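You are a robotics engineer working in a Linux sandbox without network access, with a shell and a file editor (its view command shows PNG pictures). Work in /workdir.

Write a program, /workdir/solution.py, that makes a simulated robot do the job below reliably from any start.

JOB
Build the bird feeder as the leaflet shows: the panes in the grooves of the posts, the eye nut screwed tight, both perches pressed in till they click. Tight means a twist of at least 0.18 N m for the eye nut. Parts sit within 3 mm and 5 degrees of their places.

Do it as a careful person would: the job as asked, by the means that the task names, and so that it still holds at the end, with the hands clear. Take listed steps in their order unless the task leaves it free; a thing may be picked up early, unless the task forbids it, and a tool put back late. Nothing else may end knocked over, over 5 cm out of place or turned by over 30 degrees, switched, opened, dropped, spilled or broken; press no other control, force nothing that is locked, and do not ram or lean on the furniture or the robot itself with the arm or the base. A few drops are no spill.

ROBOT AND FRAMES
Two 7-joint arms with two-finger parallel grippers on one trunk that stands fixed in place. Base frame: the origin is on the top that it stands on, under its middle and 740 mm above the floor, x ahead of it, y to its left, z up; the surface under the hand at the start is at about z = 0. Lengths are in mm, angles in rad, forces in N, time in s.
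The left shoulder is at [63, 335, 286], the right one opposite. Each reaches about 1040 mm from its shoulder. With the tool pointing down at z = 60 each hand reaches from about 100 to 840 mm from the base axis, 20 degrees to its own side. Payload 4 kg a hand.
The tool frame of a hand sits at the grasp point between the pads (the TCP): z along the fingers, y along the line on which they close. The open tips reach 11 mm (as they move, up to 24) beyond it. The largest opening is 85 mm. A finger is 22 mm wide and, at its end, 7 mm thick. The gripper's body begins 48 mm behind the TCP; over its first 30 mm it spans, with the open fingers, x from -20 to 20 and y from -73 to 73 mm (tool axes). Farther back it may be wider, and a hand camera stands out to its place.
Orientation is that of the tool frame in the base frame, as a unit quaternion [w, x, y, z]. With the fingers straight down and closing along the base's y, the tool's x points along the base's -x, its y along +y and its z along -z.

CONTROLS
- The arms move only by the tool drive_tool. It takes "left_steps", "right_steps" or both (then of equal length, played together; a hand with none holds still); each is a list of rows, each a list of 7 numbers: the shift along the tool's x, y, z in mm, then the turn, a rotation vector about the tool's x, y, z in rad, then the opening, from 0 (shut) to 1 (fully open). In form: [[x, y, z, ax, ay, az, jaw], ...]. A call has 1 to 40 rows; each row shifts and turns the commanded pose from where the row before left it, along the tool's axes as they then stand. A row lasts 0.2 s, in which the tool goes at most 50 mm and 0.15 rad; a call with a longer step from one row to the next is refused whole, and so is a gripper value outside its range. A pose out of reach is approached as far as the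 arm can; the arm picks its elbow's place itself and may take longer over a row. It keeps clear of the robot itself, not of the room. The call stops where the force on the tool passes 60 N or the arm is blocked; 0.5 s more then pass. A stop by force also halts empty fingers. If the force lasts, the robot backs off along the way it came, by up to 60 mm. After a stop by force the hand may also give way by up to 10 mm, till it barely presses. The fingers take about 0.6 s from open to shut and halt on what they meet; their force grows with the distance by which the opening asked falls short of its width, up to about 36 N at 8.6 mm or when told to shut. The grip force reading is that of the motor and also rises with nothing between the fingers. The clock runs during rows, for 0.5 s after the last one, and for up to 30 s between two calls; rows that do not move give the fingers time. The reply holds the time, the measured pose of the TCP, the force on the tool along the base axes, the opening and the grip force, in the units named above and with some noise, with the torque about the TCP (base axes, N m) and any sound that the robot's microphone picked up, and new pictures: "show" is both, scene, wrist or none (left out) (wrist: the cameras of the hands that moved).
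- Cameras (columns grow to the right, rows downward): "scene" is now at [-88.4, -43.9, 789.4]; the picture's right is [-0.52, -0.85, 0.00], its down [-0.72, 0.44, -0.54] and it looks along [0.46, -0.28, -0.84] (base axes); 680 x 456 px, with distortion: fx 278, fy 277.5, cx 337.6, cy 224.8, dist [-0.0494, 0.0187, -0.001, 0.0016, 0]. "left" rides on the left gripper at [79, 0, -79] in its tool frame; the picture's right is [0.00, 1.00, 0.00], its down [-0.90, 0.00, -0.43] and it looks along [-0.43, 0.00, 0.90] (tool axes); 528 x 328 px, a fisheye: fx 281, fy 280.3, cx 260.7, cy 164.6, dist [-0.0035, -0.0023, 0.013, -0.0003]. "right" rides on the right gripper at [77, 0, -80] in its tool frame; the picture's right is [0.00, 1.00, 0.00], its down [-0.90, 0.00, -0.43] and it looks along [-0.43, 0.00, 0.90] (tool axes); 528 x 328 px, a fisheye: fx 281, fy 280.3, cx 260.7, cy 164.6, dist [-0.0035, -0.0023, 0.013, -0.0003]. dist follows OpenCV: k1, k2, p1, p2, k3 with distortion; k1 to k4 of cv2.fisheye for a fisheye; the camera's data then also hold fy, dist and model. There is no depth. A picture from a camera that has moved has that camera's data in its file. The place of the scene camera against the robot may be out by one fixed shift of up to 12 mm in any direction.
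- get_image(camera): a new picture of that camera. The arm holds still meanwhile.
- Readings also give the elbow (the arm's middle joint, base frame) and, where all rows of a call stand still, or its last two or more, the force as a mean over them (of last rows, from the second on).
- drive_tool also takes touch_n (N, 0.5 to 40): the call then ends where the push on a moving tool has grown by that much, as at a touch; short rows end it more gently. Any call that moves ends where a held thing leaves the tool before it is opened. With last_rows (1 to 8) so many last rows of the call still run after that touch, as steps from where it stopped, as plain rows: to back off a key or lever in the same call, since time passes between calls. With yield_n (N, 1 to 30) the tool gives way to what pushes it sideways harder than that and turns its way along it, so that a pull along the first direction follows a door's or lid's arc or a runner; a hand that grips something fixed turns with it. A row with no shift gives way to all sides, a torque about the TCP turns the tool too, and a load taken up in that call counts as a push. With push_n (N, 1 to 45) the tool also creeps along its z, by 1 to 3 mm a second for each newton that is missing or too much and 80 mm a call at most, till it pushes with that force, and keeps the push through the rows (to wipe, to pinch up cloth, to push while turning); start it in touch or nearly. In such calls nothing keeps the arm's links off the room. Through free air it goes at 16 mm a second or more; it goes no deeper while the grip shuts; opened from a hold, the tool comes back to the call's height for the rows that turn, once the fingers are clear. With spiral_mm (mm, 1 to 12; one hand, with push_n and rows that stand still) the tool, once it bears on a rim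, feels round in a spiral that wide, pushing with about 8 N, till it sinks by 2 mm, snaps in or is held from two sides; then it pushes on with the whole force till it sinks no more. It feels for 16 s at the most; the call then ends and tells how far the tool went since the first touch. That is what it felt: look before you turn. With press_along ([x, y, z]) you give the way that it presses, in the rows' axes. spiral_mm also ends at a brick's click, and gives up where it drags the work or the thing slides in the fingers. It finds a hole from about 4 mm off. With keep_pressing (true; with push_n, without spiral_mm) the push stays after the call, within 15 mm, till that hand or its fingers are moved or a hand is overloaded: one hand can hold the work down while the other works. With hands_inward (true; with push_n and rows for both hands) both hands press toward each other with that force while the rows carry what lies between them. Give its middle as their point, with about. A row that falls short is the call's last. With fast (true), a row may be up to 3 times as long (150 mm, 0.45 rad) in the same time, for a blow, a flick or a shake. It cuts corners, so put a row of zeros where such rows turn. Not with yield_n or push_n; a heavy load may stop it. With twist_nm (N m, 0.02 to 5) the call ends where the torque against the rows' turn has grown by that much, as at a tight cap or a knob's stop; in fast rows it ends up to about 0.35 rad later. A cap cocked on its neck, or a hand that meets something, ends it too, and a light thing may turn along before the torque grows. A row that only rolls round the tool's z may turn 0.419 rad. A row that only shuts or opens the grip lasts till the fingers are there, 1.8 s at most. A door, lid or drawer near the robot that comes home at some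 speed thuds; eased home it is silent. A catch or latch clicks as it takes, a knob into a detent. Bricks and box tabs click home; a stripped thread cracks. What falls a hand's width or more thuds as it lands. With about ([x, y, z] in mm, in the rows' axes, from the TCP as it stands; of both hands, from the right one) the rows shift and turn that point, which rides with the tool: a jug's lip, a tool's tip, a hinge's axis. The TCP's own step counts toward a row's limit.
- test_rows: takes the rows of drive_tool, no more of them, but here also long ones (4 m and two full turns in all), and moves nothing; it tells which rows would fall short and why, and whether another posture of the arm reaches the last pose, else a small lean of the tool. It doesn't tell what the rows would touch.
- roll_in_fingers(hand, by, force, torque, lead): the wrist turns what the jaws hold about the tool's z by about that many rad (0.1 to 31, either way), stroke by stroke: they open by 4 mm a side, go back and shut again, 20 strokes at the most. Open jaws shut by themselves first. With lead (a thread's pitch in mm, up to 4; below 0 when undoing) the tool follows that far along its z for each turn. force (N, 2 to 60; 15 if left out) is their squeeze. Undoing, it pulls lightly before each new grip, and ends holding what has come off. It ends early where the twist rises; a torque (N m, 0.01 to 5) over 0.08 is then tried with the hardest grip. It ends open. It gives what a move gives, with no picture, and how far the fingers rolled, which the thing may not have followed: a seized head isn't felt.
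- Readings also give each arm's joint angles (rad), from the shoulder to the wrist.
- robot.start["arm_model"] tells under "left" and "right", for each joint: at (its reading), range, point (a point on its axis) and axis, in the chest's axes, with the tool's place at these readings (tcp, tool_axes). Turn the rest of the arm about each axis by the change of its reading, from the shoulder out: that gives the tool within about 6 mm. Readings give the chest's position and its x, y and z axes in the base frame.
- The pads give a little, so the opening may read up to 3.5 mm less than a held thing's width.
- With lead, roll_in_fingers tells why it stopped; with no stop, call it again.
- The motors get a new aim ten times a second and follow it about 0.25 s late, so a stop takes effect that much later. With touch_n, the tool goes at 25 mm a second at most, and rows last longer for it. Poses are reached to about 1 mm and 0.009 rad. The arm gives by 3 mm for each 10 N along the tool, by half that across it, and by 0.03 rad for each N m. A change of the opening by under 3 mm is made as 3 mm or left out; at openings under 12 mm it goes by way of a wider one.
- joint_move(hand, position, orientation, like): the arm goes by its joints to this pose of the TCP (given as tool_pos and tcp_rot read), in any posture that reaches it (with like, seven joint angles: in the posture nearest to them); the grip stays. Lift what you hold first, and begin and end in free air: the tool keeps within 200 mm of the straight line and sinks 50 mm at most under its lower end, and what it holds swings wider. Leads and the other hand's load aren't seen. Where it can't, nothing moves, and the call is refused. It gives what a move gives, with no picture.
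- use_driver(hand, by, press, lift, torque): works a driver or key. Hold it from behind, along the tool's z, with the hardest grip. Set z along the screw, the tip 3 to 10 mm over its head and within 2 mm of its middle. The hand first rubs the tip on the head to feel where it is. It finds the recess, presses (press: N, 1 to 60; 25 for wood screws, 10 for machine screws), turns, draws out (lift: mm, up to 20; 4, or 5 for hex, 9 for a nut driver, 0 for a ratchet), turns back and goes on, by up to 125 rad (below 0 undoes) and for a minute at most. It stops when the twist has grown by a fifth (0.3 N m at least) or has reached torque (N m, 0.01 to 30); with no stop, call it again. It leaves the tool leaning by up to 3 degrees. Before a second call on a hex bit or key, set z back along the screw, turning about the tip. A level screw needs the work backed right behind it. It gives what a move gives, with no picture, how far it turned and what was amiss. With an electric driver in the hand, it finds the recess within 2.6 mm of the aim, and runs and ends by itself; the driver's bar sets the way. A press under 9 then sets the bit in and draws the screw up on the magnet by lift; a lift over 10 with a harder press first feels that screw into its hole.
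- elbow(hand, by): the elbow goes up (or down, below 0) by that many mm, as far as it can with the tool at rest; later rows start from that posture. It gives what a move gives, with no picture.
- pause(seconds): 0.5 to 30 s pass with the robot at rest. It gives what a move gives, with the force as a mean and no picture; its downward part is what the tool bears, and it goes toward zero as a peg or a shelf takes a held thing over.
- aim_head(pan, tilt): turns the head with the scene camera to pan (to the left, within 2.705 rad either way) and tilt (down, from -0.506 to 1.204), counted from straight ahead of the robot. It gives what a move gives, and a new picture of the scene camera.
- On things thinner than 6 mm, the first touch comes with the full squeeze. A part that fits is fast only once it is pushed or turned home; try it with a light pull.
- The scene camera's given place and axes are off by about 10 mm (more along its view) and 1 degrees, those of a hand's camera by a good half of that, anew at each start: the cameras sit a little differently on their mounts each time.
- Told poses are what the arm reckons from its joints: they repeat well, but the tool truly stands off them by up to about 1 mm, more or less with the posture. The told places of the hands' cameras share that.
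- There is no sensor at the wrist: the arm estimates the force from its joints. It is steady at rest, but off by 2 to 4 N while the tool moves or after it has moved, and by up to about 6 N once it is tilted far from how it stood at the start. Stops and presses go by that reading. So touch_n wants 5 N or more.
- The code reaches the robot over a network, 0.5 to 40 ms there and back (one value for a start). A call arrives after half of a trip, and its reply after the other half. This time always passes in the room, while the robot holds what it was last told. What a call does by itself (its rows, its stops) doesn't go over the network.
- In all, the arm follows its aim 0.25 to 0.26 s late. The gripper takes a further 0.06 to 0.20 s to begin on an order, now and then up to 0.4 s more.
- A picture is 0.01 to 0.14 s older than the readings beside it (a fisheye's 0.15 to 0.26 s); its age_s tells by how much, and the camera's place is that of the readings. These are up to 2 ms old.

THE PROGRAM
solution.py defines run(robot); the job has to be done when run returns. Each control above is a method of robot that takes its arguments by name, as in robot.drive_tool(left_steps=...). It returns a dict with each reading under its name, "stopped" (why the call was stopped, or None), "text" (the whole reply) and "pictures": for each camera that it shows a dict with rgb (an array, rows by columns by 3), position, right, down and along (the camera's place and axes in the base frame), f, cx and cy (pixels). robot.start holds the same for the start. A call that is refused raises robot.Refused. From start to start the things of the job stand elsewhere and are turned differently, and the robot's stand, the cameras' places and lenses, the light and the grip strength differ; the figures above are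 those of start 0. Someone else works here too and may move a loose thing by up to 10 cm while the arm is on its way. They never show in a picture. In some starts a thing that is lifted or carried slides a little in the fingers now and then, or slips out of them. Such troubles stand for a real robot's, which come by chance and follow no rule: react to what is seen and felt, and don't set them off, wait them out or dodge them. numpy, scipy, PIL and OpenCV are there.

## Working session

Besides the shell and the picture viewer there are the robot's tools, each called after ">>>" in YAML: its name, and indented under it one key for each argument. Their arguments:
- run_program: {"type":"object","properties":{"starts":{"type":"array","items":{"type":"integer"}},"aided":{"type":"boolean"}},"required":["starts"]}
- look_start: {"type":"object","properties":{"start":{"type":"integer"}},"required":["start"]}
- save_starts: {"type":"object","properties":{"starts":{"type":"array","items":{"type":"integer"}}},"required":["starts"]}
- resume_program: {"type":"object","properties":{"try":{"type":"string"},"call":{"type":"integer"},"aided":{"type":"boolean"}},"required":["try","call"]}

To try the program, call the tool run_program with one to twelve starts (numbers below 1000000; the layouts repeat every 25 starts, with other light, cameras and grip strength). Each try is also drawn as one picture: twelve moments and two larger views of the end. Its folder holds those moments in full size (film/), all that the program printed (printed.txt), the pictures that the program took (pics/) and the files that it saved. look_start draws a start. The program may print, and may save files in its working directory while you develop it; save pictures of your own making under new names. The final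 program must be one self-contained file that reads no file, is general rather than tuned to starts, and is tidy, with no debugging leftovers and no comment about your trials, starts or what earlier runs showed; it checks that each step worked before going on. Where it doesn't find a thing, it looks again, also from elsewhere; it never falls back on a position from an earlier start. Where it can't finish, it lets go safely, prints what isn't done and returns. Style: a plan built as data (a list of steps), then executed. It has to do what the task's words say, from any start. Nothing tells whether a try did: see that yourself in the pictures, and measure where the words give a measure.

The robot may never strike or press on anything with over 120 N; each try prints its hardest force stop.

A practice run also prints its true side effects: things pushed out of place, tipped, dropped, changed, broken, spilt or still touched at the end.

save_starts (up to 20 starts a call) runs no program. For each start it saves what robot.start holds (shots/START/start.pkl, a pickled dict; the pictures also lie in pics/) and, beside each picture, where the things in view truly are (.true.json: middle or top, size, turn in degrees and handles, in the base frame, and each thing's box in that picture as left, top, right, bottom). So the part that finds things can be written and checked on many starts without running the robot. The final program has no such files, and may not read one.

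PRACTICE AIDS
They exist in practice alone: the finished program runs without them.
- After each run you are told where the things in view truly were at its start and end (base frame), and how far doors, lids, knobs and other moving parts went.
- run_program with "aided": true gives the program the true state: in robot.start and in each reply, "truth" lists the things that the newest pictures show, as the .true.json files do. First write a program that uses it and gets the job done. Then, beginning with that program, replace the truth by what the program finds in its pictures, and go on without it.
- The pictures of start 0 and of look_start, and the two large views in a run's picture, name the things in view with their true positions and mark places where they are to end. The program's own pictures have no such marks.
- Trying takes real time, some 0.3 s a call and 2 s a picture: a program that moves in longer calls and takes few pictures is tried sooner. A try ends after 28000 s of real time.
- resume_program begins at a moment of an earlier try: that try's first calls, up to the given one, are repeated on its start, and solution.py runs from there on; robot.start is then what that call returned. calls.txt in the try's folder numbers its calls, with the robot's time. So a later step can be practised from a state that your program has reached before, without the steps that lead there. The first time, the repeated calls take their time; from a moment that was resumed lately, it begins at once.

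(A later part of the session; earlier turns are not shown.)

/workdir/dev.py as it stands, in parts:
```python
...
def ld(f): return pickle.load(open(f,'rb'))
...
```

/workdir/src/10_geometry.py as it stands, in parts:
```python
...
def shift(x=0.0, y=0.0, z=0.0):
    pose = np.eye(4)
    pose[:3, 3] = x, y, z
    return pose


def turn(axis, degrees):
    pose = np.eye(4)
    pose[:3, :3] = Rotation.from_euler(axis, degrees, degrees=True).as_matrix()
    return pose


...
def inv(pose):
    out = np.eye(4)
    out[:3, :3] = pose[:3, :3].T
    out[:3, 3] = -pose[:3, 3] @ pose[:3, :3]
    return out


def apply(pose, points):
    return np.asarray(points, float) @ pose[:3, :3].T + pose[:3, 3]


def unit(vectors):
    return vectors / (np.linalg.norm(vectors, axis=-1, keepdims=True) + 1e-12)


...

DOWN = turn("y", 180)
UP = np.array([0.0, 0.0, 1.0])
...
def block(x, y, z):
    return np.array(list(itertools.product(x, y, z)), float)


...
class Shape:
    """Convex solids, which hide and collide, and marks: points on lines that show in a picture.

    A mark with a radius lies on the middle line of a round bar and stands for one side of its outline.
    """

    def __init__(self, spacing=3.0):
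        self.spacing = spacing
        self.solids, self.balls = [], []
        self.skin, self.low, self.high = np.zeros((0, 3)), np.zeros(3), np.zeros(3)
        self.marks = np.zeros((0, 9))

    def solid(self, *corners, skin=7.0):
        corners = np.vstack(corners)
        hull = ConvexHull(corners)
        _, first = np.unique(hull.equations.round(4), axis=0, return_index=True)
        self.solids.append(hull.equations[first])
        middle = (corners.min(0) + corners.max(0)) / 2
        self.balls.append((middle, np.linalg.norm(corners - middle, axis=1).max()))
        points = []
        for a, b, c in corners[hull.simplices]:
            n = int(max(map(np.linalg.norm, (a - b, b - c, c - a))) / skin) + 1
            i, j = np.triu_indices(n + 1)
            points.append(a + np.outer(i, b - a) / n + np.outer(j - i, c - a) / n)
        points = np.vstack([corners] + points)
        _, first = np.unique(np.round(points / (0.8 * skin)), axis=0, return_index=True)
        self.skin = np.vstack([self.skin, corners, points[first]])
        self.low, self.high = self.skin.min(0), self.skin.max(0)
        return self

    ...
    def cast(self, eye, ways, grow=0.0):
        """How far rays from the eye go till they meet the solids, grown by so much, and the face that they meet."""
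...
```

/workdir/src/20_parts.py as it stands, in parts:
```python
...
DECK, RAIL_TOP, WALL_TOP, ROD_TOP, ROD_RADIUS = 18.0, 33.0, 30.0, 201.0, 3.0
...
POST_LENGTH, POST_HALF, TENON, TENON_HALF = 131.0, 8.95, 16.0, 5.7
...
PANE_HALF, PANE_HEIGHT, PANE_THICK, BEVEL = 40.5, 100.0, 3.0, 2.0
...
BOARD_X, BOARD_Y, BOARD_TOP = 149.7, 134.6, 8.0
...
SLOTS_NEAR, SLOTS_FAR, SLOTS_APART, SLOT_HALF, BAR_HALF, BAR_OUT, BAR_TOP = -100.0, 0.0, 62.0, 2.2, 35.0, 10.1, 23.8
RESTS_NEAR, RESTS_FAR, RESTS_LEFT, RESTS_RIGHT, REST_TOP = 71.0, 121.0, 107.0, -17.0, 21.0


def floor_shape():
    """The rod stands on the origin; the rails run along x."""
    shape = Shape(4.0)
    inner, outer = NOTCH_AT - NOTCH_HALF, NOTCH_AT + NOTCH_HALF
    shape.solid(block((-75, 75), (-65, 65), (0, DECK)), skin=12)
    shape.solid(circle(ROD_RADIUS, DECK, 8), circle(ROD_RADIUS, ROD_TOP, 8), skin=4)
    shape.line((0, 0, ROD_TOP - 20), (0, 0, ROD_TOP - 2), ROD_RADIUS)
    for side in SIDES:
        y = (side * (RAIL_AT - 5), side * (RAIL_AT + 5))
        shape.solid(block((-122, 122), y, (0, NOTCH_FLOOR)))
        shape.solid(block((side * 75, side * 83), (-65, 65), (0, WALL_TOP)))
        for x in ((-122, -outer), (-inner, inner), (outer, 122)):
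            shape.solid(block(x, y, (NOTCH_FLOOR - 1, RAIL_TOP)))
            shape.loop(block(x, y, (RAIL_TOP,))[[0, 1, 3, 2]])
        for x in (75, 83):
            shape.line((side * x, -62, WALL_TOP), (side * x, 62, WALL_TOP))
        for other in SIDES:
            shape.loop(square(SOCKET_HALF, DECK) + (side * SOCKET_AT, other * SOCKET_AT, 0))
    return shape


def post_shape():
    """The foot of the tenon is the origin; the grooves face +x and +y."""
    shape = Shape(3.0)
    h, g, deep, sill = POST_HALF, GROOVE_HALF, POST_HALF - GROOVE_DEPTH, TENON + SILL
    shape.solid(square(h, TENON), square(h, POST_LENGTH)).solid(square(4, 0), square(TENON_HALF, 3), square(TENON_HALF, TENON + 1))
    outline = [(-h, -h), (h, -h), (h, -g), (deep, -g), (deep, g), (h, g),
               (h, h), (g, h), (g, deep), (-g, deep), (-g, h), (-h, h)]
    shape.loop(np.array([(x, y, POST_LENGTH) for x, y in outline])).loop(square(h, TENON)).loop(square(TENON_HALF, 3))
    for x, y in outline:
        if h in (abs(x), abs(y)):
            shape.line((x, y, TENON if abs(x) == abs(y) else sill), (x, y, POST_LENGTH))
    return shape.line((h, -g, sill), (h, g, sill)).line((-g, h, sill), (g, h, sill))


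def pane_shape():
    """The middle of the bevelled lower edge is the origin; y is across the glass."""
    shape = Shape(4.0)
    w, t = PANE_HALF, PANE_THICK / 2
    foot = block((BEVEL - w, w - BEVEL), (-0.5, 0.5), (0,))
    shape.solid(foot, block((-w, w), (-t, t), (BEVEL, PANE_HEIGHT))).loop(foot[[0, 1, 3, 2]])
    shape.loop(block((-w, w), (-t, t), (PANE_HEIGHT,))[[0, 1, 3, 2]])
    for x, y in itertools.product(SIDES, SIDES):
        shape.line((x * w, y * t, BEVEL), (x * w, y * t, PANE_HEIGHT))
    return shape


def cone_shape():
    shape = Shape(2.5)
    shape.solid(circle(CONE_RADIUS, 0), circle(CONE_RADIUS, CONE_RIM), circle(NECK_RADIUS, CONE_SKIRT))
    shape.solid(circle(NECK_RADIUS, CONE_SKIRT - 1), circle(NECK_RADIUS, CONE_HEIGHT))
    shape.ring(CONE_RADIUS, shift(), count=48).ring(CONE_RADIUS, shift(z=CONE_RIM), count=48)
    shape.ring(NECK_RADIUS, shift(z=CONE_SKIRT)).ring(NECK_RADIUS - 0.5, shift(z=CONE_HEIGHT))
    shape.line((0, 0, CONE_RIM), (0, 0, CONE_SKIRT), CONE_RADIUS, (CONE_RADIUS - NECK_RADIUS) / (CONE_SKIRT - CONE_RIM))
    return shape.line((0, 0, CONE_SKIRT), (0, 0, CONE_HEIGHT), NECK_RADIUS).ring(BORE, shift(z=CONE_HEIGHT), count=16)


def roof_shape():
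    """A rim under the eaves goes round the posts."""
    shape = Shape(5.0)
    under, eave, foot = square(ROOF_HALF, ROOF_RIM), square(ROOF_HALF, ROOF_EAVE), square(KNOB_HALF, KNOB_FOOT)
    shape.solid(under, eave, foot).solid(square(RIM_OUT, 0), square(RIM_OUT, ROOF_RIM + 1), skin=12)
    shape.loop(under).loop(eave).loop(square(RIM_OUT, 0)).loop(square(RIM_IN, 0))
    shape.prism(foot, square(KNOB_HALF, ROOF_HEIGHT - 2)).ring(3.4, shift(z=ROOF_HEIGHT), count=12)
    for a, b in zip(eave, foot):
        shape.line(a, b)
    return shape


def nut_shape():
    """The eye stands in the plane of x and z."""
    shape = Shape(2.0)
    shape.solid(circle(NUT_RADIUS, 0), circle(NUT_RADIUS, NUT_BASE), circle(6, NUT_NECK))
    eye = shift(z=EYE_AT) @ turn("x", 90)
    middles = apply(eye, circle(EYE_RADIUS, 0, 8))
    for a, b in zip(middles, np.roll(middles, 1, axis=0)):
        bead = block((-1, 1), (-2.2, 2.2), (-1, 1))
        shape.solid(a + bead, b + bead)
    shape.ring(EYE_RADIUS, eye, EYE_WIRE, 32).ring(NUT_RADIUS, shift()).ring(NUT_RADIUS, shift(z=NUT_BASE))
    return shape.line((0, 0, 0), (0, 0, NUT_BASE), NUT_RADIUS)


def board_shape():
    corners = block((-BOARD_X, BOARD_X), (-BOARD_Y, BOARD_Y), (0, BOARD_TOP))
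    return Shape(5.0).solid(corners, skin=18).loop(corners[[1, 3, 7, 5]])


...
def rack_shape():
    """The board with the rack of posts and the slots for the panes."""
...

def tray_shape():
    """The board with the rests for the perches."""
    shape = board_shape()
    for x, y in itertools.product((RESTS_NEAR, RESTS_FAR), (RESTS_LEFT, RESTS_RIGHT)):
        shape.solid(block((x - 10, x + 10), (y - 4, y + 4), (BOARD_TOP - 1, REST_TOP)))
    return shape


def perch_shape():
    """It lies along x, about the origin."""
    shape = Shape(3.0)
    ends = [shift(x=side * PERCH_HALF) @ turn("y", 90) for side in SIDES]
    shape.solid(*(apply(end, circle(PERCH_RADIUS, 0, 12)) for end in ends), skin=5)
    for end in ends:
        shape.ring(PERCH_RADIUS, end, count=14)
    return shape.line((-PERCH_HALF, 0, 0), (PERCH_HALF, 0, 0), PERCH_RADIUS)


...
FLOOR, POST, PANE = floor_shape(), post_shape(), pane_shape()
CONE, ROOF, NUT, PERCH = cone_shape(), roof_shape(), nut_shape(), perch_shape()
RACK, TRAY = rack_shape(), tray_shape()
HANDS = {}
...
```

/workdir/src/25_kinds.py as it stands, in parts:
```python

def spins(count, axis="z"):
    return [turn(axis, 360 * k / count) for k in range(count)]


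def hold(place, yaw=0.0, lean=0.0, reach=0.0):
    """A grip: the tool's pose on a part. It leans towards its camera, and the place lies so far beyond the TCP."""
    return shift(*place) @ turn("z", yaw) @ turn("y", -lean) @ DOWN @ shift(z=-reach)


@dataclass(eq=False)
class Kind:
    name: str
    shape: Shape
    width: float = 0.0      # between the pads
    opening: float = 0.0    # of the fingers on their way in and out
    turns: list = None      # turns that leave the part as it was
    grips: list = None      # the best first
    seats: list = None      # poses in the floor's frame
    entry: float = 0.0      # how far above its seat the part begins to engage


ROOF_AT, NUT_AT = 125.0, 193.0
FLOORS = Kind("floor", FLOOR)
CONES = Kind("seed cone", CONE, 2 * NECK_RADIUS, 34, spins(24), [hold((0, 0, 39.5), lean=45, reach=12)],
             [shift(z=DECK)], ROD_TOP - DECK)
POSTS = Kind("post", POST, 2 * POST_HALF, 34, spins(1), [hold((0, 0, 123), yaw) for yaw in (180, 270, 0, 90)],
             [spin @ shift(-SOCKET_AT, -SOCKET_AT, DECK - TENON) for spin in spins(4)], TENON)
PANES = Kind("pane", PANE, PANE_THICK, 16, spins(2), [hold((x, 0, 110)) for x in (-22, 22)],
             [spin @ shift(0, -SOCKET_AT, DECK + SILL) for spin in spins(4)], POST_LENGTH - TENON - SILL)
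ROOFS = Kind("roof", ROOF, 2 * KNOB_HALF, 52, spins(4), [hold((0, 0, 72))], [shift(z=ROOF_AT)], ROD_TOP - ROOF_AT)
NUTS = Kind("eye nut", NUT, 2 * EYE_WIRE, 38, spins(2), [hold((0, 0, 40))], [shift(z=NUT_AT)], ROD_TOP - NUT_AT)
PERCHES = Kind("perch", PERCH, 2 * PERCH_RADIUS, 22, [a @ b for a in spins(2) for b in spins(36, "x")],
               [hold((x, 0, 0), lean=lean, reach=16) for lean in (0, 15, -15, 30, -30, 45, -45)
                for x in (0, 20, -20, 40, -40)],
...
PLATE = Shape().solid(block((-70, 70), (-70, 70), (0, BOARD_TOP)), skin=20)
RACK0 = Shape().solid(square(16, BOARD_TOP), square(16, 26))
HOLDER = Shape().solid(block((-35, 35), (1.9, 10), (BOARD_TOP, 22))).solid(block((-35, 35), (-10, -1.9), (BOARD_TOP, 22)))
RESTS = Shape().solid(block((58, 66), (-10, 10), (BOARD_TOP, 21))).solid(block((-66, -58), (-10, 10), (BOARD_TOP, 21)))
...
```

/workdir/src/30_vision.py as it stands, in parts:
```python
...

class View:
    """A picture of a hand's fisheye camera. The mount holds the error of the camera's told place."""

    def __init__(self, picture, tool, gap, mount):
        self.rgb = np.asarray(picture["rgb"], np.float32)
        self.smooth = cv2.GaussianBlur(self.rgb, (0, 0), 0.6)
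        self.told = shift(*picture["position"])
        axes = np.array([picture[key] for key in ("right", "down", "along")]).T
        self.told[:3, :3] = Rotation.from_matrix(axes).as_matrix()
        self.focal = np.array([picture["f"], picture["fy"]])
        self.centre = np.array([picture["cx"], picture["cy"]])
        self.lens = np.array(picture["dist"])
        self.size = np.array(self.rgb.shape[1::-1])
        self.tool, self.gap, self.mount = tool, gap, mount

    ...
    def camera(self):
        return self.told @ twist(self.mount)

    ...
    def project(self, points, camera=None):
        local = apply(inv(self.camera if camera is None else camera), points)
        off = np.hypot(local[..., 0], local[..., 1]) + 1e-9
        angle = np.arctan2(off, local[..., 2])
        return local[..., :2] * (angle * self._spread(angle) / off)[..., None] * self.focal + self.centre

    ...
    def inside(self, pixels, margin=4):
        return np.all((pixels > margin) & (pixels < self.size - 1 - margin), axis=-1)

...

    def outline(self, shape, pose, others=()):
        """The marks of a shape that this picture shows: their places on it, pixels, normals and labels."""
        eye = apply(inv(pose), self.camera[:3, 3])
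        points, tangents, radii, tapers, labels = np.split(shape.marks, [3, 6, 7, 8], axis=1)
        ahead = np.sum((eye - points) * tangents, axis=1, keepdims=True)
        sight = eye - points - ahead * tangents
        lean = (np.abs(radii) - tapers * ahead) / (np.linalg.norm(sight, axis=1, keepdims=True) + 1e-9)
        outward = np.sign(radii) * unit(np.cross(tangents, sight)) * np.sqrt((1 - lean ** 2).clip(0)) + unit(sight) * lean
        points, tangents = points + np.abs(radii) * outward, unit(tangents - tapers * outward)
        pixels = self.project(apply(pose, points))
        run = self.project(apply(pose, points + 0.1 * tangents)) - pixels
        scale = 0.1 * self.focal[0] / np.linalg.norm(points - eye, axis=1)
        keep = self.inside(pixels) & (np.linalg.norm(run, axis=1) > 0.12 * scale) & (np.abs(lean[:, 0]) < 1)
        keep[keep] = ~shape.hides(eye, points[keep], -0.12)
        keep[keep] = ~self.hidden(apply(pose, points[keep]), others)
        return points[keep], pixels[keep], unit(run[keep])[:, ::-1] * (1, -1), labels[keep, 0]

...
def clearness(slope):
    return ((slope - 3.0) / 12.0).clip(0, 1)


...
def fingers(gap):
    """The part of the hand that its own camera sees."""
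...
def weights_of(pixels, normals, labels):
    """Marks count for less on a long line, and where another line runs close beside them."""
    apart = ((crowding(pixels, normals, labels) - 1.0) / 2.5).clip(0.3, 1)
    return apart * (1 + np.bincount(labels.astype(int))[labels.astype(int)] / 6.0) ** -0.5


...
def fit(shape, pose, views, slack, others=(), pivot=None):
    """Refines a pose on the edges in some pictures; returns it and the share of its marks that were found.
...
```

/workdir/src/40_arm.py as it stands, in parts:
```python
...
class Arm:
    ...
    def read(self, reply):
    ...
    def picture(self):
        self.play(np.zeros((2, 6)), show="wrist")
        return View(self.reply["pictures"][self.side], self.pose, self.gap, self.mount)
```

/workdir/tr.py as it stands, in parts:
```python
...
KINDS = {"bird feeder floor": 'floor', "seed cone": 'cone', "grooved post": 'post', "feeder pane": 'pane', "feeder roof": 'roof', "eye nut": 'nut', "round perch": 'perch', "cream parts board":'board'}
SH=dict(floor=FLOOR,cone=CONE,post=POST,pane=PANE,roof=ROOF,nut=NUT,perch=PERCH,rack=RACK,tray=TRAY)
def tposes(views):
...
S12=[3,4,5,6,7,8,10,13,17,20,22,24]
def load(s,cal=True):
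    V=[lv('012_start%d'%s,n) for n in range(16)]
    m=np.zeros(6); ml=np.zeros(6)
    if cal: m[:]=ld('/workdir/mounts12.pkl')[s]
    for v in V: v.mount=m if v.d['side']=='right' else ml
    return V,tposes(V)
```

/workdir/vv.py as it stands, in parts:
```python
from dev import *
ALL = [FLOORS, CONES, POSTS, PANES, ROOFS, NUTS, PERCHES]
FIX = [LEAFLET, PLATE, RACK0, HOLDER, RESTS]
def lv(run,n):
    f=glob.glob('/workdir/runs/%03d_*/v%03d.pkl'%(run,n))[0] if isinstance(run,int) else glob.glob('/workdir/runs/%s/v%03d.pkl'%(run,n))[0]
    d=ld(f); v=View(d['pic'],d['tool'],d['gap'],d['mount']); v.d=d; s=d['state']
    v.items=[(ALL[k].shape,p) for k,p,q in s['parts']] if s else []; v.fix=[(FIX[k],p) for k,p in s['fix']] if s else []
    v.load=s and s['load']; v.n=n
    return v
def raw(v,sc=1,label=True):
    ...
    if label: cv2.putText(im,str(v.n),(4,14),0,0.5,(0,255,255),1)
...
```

```bash
cd /workdir && python3 - <<'E'
p='src/10_geometry.py'; s=open(p).read()
s=s.replace('''    A mark with a radius lies on the middle line of a round bar and stands for one side of its outline.
    """

    def __init__(self, spacing=3.0):
        self.spacing = spacing
        self.solids, self.balls = [], []
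        self.skin, self.low, self.high = np.zeros((0, 3)), np.zeros(3), np.zeros(3)
''','''    A mark with a radius lies on the middle line of a round bar and stands for one side of its outline.
    The skin is points on the solids, the core is points inside them.
    """

    def __init__(self, colours=(), spacing=3.0):
        self.colours, self.spacing = colours, spacing
        self.solids, self.balls = [], []
        self.skin, self.core = np.zeros((0, 3)), np.zeros((0, 3))
        self.low, self.high = np.zeros(3), np.zeros(3)
''')
s=s.replace('''        self.low, self.high = self.skin.min(0), self.skin.max(0)
''','''        self.core = np.vstack([self.core, middle + 0.7 * (points[first] - middle)])
        self.low, self.high = self.skin.min(0), self.skin.max(0)
''')
s=s.replace('''DOWN = turn("y", 180)''','''def some(rows, count):
    """So many of the rows, spread evenly."""
    return rows[np.unique(np.linspace(0, len(rows) - 1, count).astype(int))]


DOWN = turn("y", 180)''')
open(p,'w').write(s)

p='src/20_parts.py'; s=open(p).read()
s=s.replace('''RESTS_NEAR, RESTS_FAR, RESTS_LEFT, RESTS_RIGHT, REST_TOP = 71.0, 121.0, 107.0, -17.0, 21.0
''','''
# A colour is red and blue against green, as logarithms counted from those of the table, and their scatter.
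TABLE_WOOD, RED_WOOD, PALE_WOOD = (0.0, 0.0, 0.04), (0.155, 0.09, 0.075), (-0.14, 0.11, 0.05)
CREAM, GREEN, BRASS, GLASS = (-0.27, 0.33, 0.04), (-0.71, 0.16, 0.12), (-0.09, -0.26, 0.12), (-0.36, 0.35, 0.1)
''')
for a,b in (('floor','[RED_WOOD], 4.0'),):
    pass
s=s.replace('''along x."""
    shape = Shape(4.0)''','''along x."""
    shape = Shape([RED_WOOD], 4.0)''')
s=s.replace('''face +x and +y."""
    shape = Shape(3.0)''','''face +x and +y."""
    shape = Shape([RED_WOOD], 3.0)''')
s=s.replace('''the glass."""
    shape = Shape(4.0)''','''the glass."""
    shape = Shape([GLASS], 4.0)''')
s=s.replace("shape = Shape(2.5)","shape = Shape([GREEN], 2.5)").replace("shape = Shape(5.0)\n    under","shape = Shape([GREEN], 5.0)\n    under")
s=s.replace("shape = Shape(2.0)","shape = Shape([BRASS], 2.0)").replace("return Shape(5.0).solid","return Shape([CREAM, PALE_WOOD], 5.0).solid")
s=s.replace('''origin."""
    shape = Shape(3.0)''','''origin."""
    shape = Shape([PALE_WOOD], 3.0)''')
i,j=s.index("def tray_shape"),s.index("def perch_shape"); s=s[:i]+s[j:]
s=s.replace("RACK, TRAY = rack_shape(), tray_shape()","RACK, BOARD = rack_shape(), board_shape()")
open(p,'w').write(s)

p='src/30_vision.py'; s=open(p).read()
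s=s.replace('''class View:
    """A picture of a hand's fisheye camera. The mount holds the error of the camera's told place."""

    def __init__(self, picture, tool, gap, mount):
        self.rgb = np.asarray(picture["rgb"], np.float32)
        self.smooth = cv2.GaussianBlur(self.rgb, (0, 0), 0.6)
''','''def tones_of(rgb):
    return np.log((rgb[..., ::2] + 4.0) / (rgb[..., 1:2] + 4.0))


def likeness(tones, colours):
    """How likely these tones are on a thing of these colours."""
    return sum(np.exp(-0.5 * np.sum((tones - (red, blue)) ** 2, axis=-1) / scatter ** 2) / scatter ** 2
               for red, blue, scatter in colours)


def table_tone(picture):
    """The tone of the wooden table, which tells the camera's colour cast."""
    tones = tones_of(cv2.GaussianBlur(picture["rgb"], (0, 0), 1.5)[::3, ::3]).reshape(-1, 2)
    tone = np.array([0.33, -0.52])
    for scatter in np.linspace(0.07, 0.03, 12):
        tone = np.average(tones, 0, likeness(tones, [(*tone, scatter)]) + 1e-12)
    return tone


class View:
    """A picture of a hand's fisheye camera. The mount holds the error of the camera's told place."""

    def __init__(self, picture, tool, gap, mount, cast):
        self.rgb = np.asarray(picture["rgb"], np.float32)
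        self.smooth = cv2.GaussianBlur(self.rgb, (0, 0), 0.6)
        self.tones = tones_of(cv2.GaussianBlur(self.rgb, (0, 0), 0.9)) - cast
''')
s=s.replace('''    def outline(self''','''    def compare(self, pixels, shape, others):
        """For some pixels: how far off the known things are, which of their faces shows, and how much
        rather (0 to 1) the colour is that of the shape than theirs."""
        rays, eye = self.rays(pixels), self.camera[:3, 3]
        columns, rows = pixels.round().astype(int).T
        tones = self.tones[rows, columns]
        depth, face, theirs = np.full(len(rays), 1e4), np.full(len(rays), -1), likeness(tones, [TABLE_WOOD])
        for number, (other, pose) in enumerate([(fingers(self.gap), self.tool), *others]):
            far, faces = other.cast(apply(inv(pose), eye), rays @ pose[:3, :3])
            front = far < depth
            depth[front], face[front] = far[front], faces[front] + 10000 * number
            theirs[front] = likeness(tones[front], other.colours)
        its = likeness(tones, shape.colours)
        return depth, face, its / (its + theirs + 3.0)

    def colouring(self, shape, pose, others):
        """How well the colours bear a shape out, at each point of its core that this picture shows."""
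        points = apply(pose, some(shape.core, 150))
        pixels = self.project(points)
        points, pixels = points[self.inside(pixels)], pixels[self.inside(pixels)]
        depth, _, colour = self.compare(pixels, shape, others)
        return colour[np.linalg.norm(points - self.camera[:3, 3], axis=1) < depth]

    def outline(self''')
s+='''

def colour_share(shape, pose, views, others):
    """About 1 where the colours show the shape, 0.5 where it is of a colour with what is behind it, 0 where not."""
    colours = np.concatenate([view.colouring(shape, pose, others) for view in views])
    return colours.sum() / max(len(colours), 5)


def support(shape, pose, views, others):
    """How much more of a shape's outline is seen than is missing."""
    total = 0.0
    for view in views:
        _, pixels, normals, labels = view.outline(shape, pose, others)
        if len(pixels):
            offset, clear = view.edges(pixels, normals, 1.5)
            total += np.sum((np.sqrt(clear) * np.exp(-offset ** 2) - 0.5) * weights_of(pixels, normals, labels))
    return total
'''
open(p,'w').write(s)

open('src/35_search.py','w').write('''

# ---------------------------------------------------------------- searching for a thing

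CHANCE = np.random.default_rng(1)
BEARINGS, UNSEEN = 8, 0.3
LEVELS = (0.0, BOARD_TOP, BOARD_TOP, DECK)


class Chart:
    """Half-size maps of what a picture holds beside the known things: a shape's colour, and edges by bearing."""

    def __init__(self, view, shape, others):
        self.view, self.shape = view, shape
        grid = np.stack(np.meshgrid(*(np.arange(0, size - 1, 2.0) for size in view.size)), axis=-1)
        maps = view.compare(grid.reshape(-1, 2), shape, others)
        self.depth, face, self.colour = (np.float32(each).reshape(grid.shape[:2]) for each in maps)
        known = cv2.morphologyEx(face, cv2.MORPH_GRADIENT, np.ones((3, 3))) > 0
        dx, dy = (cv2.Sobel(view.smooth, -1, *order, scale=1 / 8) for order in ((1, 0), (0, 1)))
        slopes = [np.linalg.norm(dy * np.cos(a) - dx * np.sin(a), axis=2) for a in np.arange(BEARINGS) * np.pi / BEARINGS]
        edges = [clearness(slopes[k] - 1.5 * slopes[k - BEARINGS // 2]) for k in range(BEARINGS)]
        edges = [cv2.resize(edge, known.shape[::-1], interpolation=cv2.INTER_AREA) * ~known for edge in edges]
        self.edges = {width: np.array([np.maximum(cv2.GaussianBlur(cv2.dilate(edge, np.ones((width, width))), (0, 0), 0.4 * width),
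                                                  UNSEEN * known) for edge in edges]) for width in (3, 1)}

    def cells(self, points):
        """The pixels of some points, their rows and columns in the maps, and whether the picture shows them."""
        pixels = self.view.project(points)
        columns, rows = np.moveaxis((pixels / 2).round().clip(0, self.view.size // 2 - 1).astype(int), -1, 0)
        far = np.linalg.norm(points - self.view.camera[:3, 3], axis=-1)
        return pixels, rows, columns, self.view.inside(pixels) & (far < self.depth[rows, columns] + 4)

    def colour_at(self, points):
        _, rows, columns, shown = self.cells(points)
        return np.where(shown, self.colour[rows, columns], UNSEEN)

    def colour_merit(self, turns, places):
        return self.colour_at(some(self.shape.core, 10) @ turns.transpose(0, 2, 1) + places[:, None]).mean(1)

    def edge_merit(self, turns, places, width):
        marks = some(self.shape.marks, 24 if width > 1 else 60)
        points, tangents = (marks[:, k:k + 3] @ turns.transpose(0, 2, 1) for k in (0, 3))
        points += places[:, None]
        points += marks[:, 6:7] * unit(np.cross(tangents, self.view.camera[:3, 3] - points))
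        pixels, rows, columns, shown = self.cells(points)
        run = self.view.project(points + tangents) - pixels
        bearings = (np.arctan2(run[..., 1], run[..., 0]) * BEARINGS / np.pi).round().astype(int) % BEARINGS
        return np.where(shown, self.edges[width][bearings, rows, columns], 0.6 * UNSEEN).mean(1)


def scattered(kind, seeds, count, tumbled):
    """Random poses that each cover one of the seeds: at rest on a level, or also slanting and higher up."""
    shape = kind.shape
    slant = CHANCE.normal(size=(count, 3)) * (1, 1, 0) * CHANCE.choice((0, 0.15, 0.5), (count, 1)) * tumbled
    turns = Rotation.from_euler("z", CHANCE.uniform(0, 2 * np.pi, (count, 1))) * Rotation.from_rotvec(slant)
    turns = turns.as_matrix() @ CHANCE.choice(kind.lies if tumbled else [np.eye(4)], count)[:, :3, :3]
    places = CHANCE.choice(seeds, count) - np.einsum("nij,nj->ni", turns, CHANCE.choice(shape.core, count))
    resting = -(turns[:, 2] @ shape.skin[ConvexHull(shape.skin).vertices].T).min(1)
    resting += CHANCE.choice(LEVELS, count) * bool(kind.grips)
    places[:, 2] = np.where(CHANCE.random(count) < 0.25 * tumbled, np.maximum(places[:, 2], resting), resting)
    return turns, places


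def climb(charts, kind, turns, places, tumbled):
    """Shakes each pose about, less and less, and keeps what suits the pictures better."""
    middle, size = (kind.shape.low + kind.shape.high) / 2, np.linalg.norm(kind.shape.high - kind.shape.low)
    freedom = np.array([1, 1, bool(kind.grips), tumbled, tumbled, 1]) / np.repeat([1, 0.4 * size], 3)
    for stride, width, keep in ((6, 3, 80), (5, 3, 60), (4, 3, 40), (3, 3, 30), (2.5, 1, 24), (2, 1, 20), (1.2, 1, 16)):
        steps = CHANCE.normal(size=(len(turns), 30, 6)) * freedom * stride * np.linspace(0, 1.5, 30)[:, None]
        middles = (places + turns @ middle)[:, None] + steps[..., :3]
        turns = Rotation.from_rotvec(steps[..., 3:].reshape(-1, 3)).as_matrix() @ turns.repeat(30, axis=0)
        places = middles.reshape(-1, 3) - turns @ middle
        merits = sum(chart.edge_merit(turns, places, width) + 0.6 * chart.colour_merit(turns, places) for chart in charts)
        best = merits.reshape(-1, 30).argmax(1) + 30 * np.arange(len(steps))
        best = best[np.argsort(-merits[best])[:keep]]
        turns, places = turns[best], places[best]
    return [np.vstack([np.c_[axes, place], (0, 0, 0, 1)]) for axes, place in zip(turns, places)]


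def guesses(kind, views, others, middle, radius, tumbled):
    """Rough poses near a place where the pictures may show a thing of this kind, the likeliest first."""
    charts = [Chart(view, kind.shape, others) for view in views]
    seeds = CHANCE.uniform(-1, 1, (250000, 3)) * (radius, radius, 0) + (*middle[:2], 0)
    seeds[:, 2] = CHANCE.exponential(35 if tumbled else 20, len(seeds))
    colours = np.prod([chart.colour_at(seeds) for chart in charts], axis=0) ** (1 / len(charts))
    odds = (colours - UNSEEN - 0.03).clip(1e-4) ** 2
    turns, places = scattered(kind, CHANCE.choice(seeds, 3000, p=odds / odds.sum()), 150000 if tumbled else 30000, tumbled)
    merits = sum(chart.colour_merit(turns, places) for chart in charts)
    best = np.argsort(-merits)[:len(merits) // 4]
    turns, places, merits = turns[best], places[best], merits[best]
    merits = 0.6 * merits + sum(chart.edge_merit(turns, places, 3) for chart in charts)
    best = np.argsort(-merits)[:160]
    poses = []
    for pose in climb(charts, kind, turns[best], places[best], tumbled):
        if all(apart(kind, pose, other) > 5 for other in poses):
            poses.append(pose)
    return poses[:4]


def apart(kind, a, b):
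    """How far two poses of a thing are from each other, at its farthest point."""
    points = some(kind.shape.skin, 30)
    return min(np.linalg.norm(apply(a @ spin, points) - apply(b, points), axis=1).max() for spin in kind.turns)
''')

open('src/25_kinds.py','w').write('''

def spins(count, axis="z"):
    return [turn(axis, 360 * k / count) for k in range(count)]


def upended(height):
    return shift(z=height) @ turn("y", 180)


@dataclass(eq=False)
class Kind:
    name: str
    shape: Shape
    turns: list             # turns that leave it as it was
    twins: list = ()        # turns that leave it nearly as it was
    lies: list = ()         # ways in which it can come to rest
    grips: list = ()        # the best first; a thing with none is not lifted
    seats: list = ()        # poses in the floor's frame
    entry: float = 0.0      # how far above its seat it begins to engage


FLOORS = Kind("floor", FLOOR, spins(2))
RACKS = Kind("board with the rack", RACK, spins(1))
BOARDS = Kind("plain board", BOARD, spins(2))
CONES = Kind("seed cone", CONE, spins(24), grips=[1], lies=[np.eye(4), turn("x", 118), turn("x", 118), turn("x", 180)])
POSTS = Kind("post", POST, spins(1), [end @ spin for end in (np.eye(4), upended(POST_LENGTH)) for spin in spins(4)][1:], grips=[1], lies=[turn("x", 90)])
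PANES = Kind("pane", PANE, spins(2), [upended(PANE_HEIGHT)], grips=[1], lies=[turn("x", 90)])
ROOFS = Kind("roof", ROOF, spins(4), grips=[1], lies=[np.eye(4)])
NUTS = Kind("eye nut", NUT, spins(2), grips=[1], lies=[np.eye(4), turn("x", 100), turn("y", 83)])
PERCHES = Kind("perch", PERCH, [a @ b for a in spins(2) for b in spins(36, "x")], grips=[1], lies=[np.eye(4)])
LEAFLET = Shape([CREAM]).solid(block((120, 185), (-540, 20), (0, 275)), block((358,), (-540, 20), (0,)), skin=25)
''')
s=open('vv.py').read()
s=s.replace("FIX = [LEAFLET, PLATE, RACK0, HOLDER, RESTS]\n","")
s=s.replace("v=View(d['pic'],d['tool'],d['gap'],d['mount'])","v=View(d['pic'],d['tool'],d['gap'],d['mount'],d['cast'] if d.get('cast') is not None else table_tone(d['pic']))").replace("v.fix=[(FIX[k],p) for k,p in s['fix']] if s else []","v.fix=[]")
open('vv.py','w').write(s)
s=open('tr.py').read().replace("tray=TRAY","tray=BOARD"); open('tr.py','w').write(s)
E
mv src/50_bench.py src/70_steps.py old/
cat > c3.py <<'E'
from tr import *
K=dict(floor=FLOORS,cone=CONES,post=POSTS,pane=PANES,roof=ROOFS,nut=NUTS,perch=PERCHES,rack=RACKS,tray=BOARDS)
def err(k,P,T): return min(apart(K[k],P,q) for a,q in T if a==k)
for s in ([int(a) for a in sys.argv[1:]] or S12):
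    V,T=load(s,False); out=[]; t=time.time()
    for v in V[:3]:
        g=guesses(FLOORS,[v],[(LEAFLET,np.eye(4))],(525,-220),250,False); out.append('%.0f'%err('floor',g[0],T))
    V,T=load(s); known=[(LEAFLET,np.eye(4))]+[(FLOOR,p) for k,p in T if k=='floor']
    for k,vs,mid in (('rack',V[11:14],(525,-500)),('tray',V[8:11],(535,65)),('roof',V[8:11],(535,65)),('cone',V[8:11],(535,65)),('nut',V[8:11],(535,65)),('perch',V[8:11],(535,65)),('perch',V[8:11],(535,65))):
        g=guesses(K[k],vs,known,mid,250,False); R=[]
        for p in g:
            P,sh=fit(SH[k],p,vs,(3,3,2 if K[k].grips else .3,.5,.5,3 if k!='nut' else 20),known); c=colour_share(SH[k],P,vs,known); R.append((sh*min(1,2*c),sh,c,P))
        b=max(R,key=lambda r:r[0]); known.append((SH[k],b[3]))
        out.append('%s %.0f>%.1f (%.2f %.2f)'%(k,err(k,g[0],T),err(k,b[3],T),b[1],b[2]))
    print(s,' '.join(out),'%.0fs'%(time.time()-t))
E
python3 c3.py
```

```text
3 12 11 10 rack 3>0.7 (0.78 0.84) tray 115>111.3 (0.58 0.70) roof 1>0.5 (0.84 0.94) cone 5>3.8 (0.88 0.91) nut 4>0.6 (0.85 0.79) perch 5>1.9 (0.75 0.48) perch 6>1.4 (0.72 0.48) 11s
4 9 9 5 rack 2>0.9 (0.80 0.77) tray 2>1.8 (0.99 0.55) roof 1>1.2 (0.89 0.94) cone 3>1.5 (0.92 0.93) nut 3>0.5 (0.85 0.84) perch 2>1.5 (0.90 0.50) perch 2>1.4 (0.87 0.49) 9s
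5 5 4 5 rack 402>1.0 (0.76 0.82) tray 37>550.7 (0.61 0.96) roof 2>0.7 (0.81 0.94) cone 4>0.5 (0.92 0.92) nut 3>0.5 (0.84 0.80) perch 8>2.7 (0.83 0.89) perch 2>1.9 (0.79 0.83) 8s
6 5 6 6 rack 2>1.6 (0.73 0.68) tray 3>2.6 (1.00 0.54) roof 2>2.4 (0.91 0.93) cone 5>5.2 (0.96 0.90) nut 4>4.1 (0.78 0.68) perch 2>3.3 (0.81 0.50) perch 2>1.0 (0.77 0.50) 9s
7 7 6 5 rack 1>1.0 (0.69 0.79) tray 4>3.5 (0.99 0.55) roof 4>2.3 (0.84 0.94) cone 5>4.3 (0.80 0.94) nut 3>3.0 (0.76 0.72) perch 4>3.2 (0.86 0.50) perch 2>4.1 (0.80 0.50) 8s
8 6 8 9 rack 2>0.9 (0.81 0.74) tray 114>551.3 (0.70 0.97) roof 1>0.4 (0.81 0.94) cone 2>1.2 (0.90 0.93) nut 3>1.2 (0.87 0.85) perch 2>2.4 (0.86 0.99) perch 8>1.8 (0.82 0.99) 9s
10 2 2 1 rack 402>2.2 (0.79 0.79) tray 3>2.3 (0.95 0.54) roof 1>1.4 (0.76 0.95) cone 6>0.9 (0.90 0.94) nut 3>1.7 (0.82 0.88) perch 2>1.3 (0.81 0.50) perch 3>1.8 (0.79 0.50) 9s
13 10 12 11 rack 4>2.0 (0.73 0.83) tray 3>1.9 (1.00 0.54) roof 2>1.5 (0.88 0.92) cone 3>2.8 (0.92 0.91) nut 3>2.6 (0.81 0.81) perch 4>3.2 (0.83 0.50) perch 3>2.6 (0.82 0.50) 9s
17 4 8 7 rack 2>1.1 (0.72 0.78) tray 1>1.6 (0.97 0.55) roof 4>0.8 (0.85 0.91) cone 3>2.4 (0.85 0.91) nut 2>1.5 (0.80 0.62) perch 3>2.1 (0.80 0.50) perch 2>1.3 (0.86 0.50) 10s
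20 2 3 1 rack 2>1.8 (0.79 0.71) tray 174>171.4 (0.62 0.82) roof 2>1.1 (0.89 0.93) cone 2>1.5 (0.95 0.91) nut 2>1.6 (0.84 0.80) perch 339>2.3 (0.76 0.50) perch 311>339.5 (0.50 0.57) 9s
22 7 5 5 rack 3>1.5 (0.76 0.79) tray 2>2.2 (0.99 0.53) roof 2>1.6 (0.81 0.94) cone 5>4.2 (0.88 0.93) nut 3>1.6 (0.80 0.84) perch 2>2.0 (0.87 0.50) perch 1>2.0 (0.87 0.50) 10s
24 10 8 11 rack 2>1.2 (0.74 0.74) tray 1>1.3 (0.99 0.54) roof 2>0.7 (0.88 0.92) cone 4>3.7 (0.94 0.91) nut 2>1.1 (0.79 0.70) perch 5>3.1 (0.85 0.50) perch 1>1.7 (0.83 0.50) 9s
```

```bash
cd /workdir && grep -m3 -n "finger_gap" runs/010_start2/calls.txt | head; sed -n 1,12p runs/010_start2/calls.txt | cut -c1-260; python3 - <<'E'
from vv import *
for n in range(30,75):
    try: v=lv('010_start2',n)
    except Exception as e: continue
    if v.load is not None and v.d['side']=='right': print(n,v.d['state']['parts'][v.load][0],v.gap,end=' | ')
print()
print(np.array([[table_tone(ld('shots/%d/start.pkl'%s)['pictures'][c]) for c in ('right','left')] for s in (3,4,5,6,7,8,10,13,17,20,22,24)]).reshape(-1,4))
E
```

```text
1 5.3 s drive_tool
2 8.6 s drive_tool
3 9.5 s drive_tool
4 15.2 s drive_tool
5 16.1 s drive_tool
6 18.8 s drive_tool
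7 19.8 s drive_tool
8 24.3 s drive_tool
9 25.2 s drive_tool
10 29.6 s drive_tool
11 30.5 s drive_tool
12 35.1 s drive_tool
33 2 17.9 | 34 2 17.9 | 35 2 17.9 | 36 2 17.9 | 40 3 3.2 | 41 3 2.9 | 42 3 2.9 | 46 3 2.9 | 47 3 2.9 | 48 3 2.9 | 52 3 2.9 | 53 3 2.9 | 54 3 2.9 | 56 3 2.9 | 59 3 2.9 | 60 3 2.9 | 61 3 2.9 | 63 3 2.9 | 66 4 33.9 | 67 4 33.9 | 68 4 33.9 | 
[[ 0.36 -0.48  0.34 -0.48]
 [ 0.29 -0.41  0.32 -0.43]
 [ 0.34 -0.51  0.37 -0.53]
 [ 0.34 -0.48  0.38 -0.45]
 [ 0.3  -0.48  0.31 -0.46]
 [ 0.29 -0.43  0.34 -0.47]
 [ 0.3  -0.48  0.3  -0.49]
 [ 0.21 -0.4   0.3  -0.43]
 [ 0.33 -0.46  0.32 -0.47]
 [ 0.21 -0.33  0.31 -0.41]
 [ 0.33 -0.47  0.35 -0.49]
 [ 0.23 -0.39  0.31 -0.48]]
```

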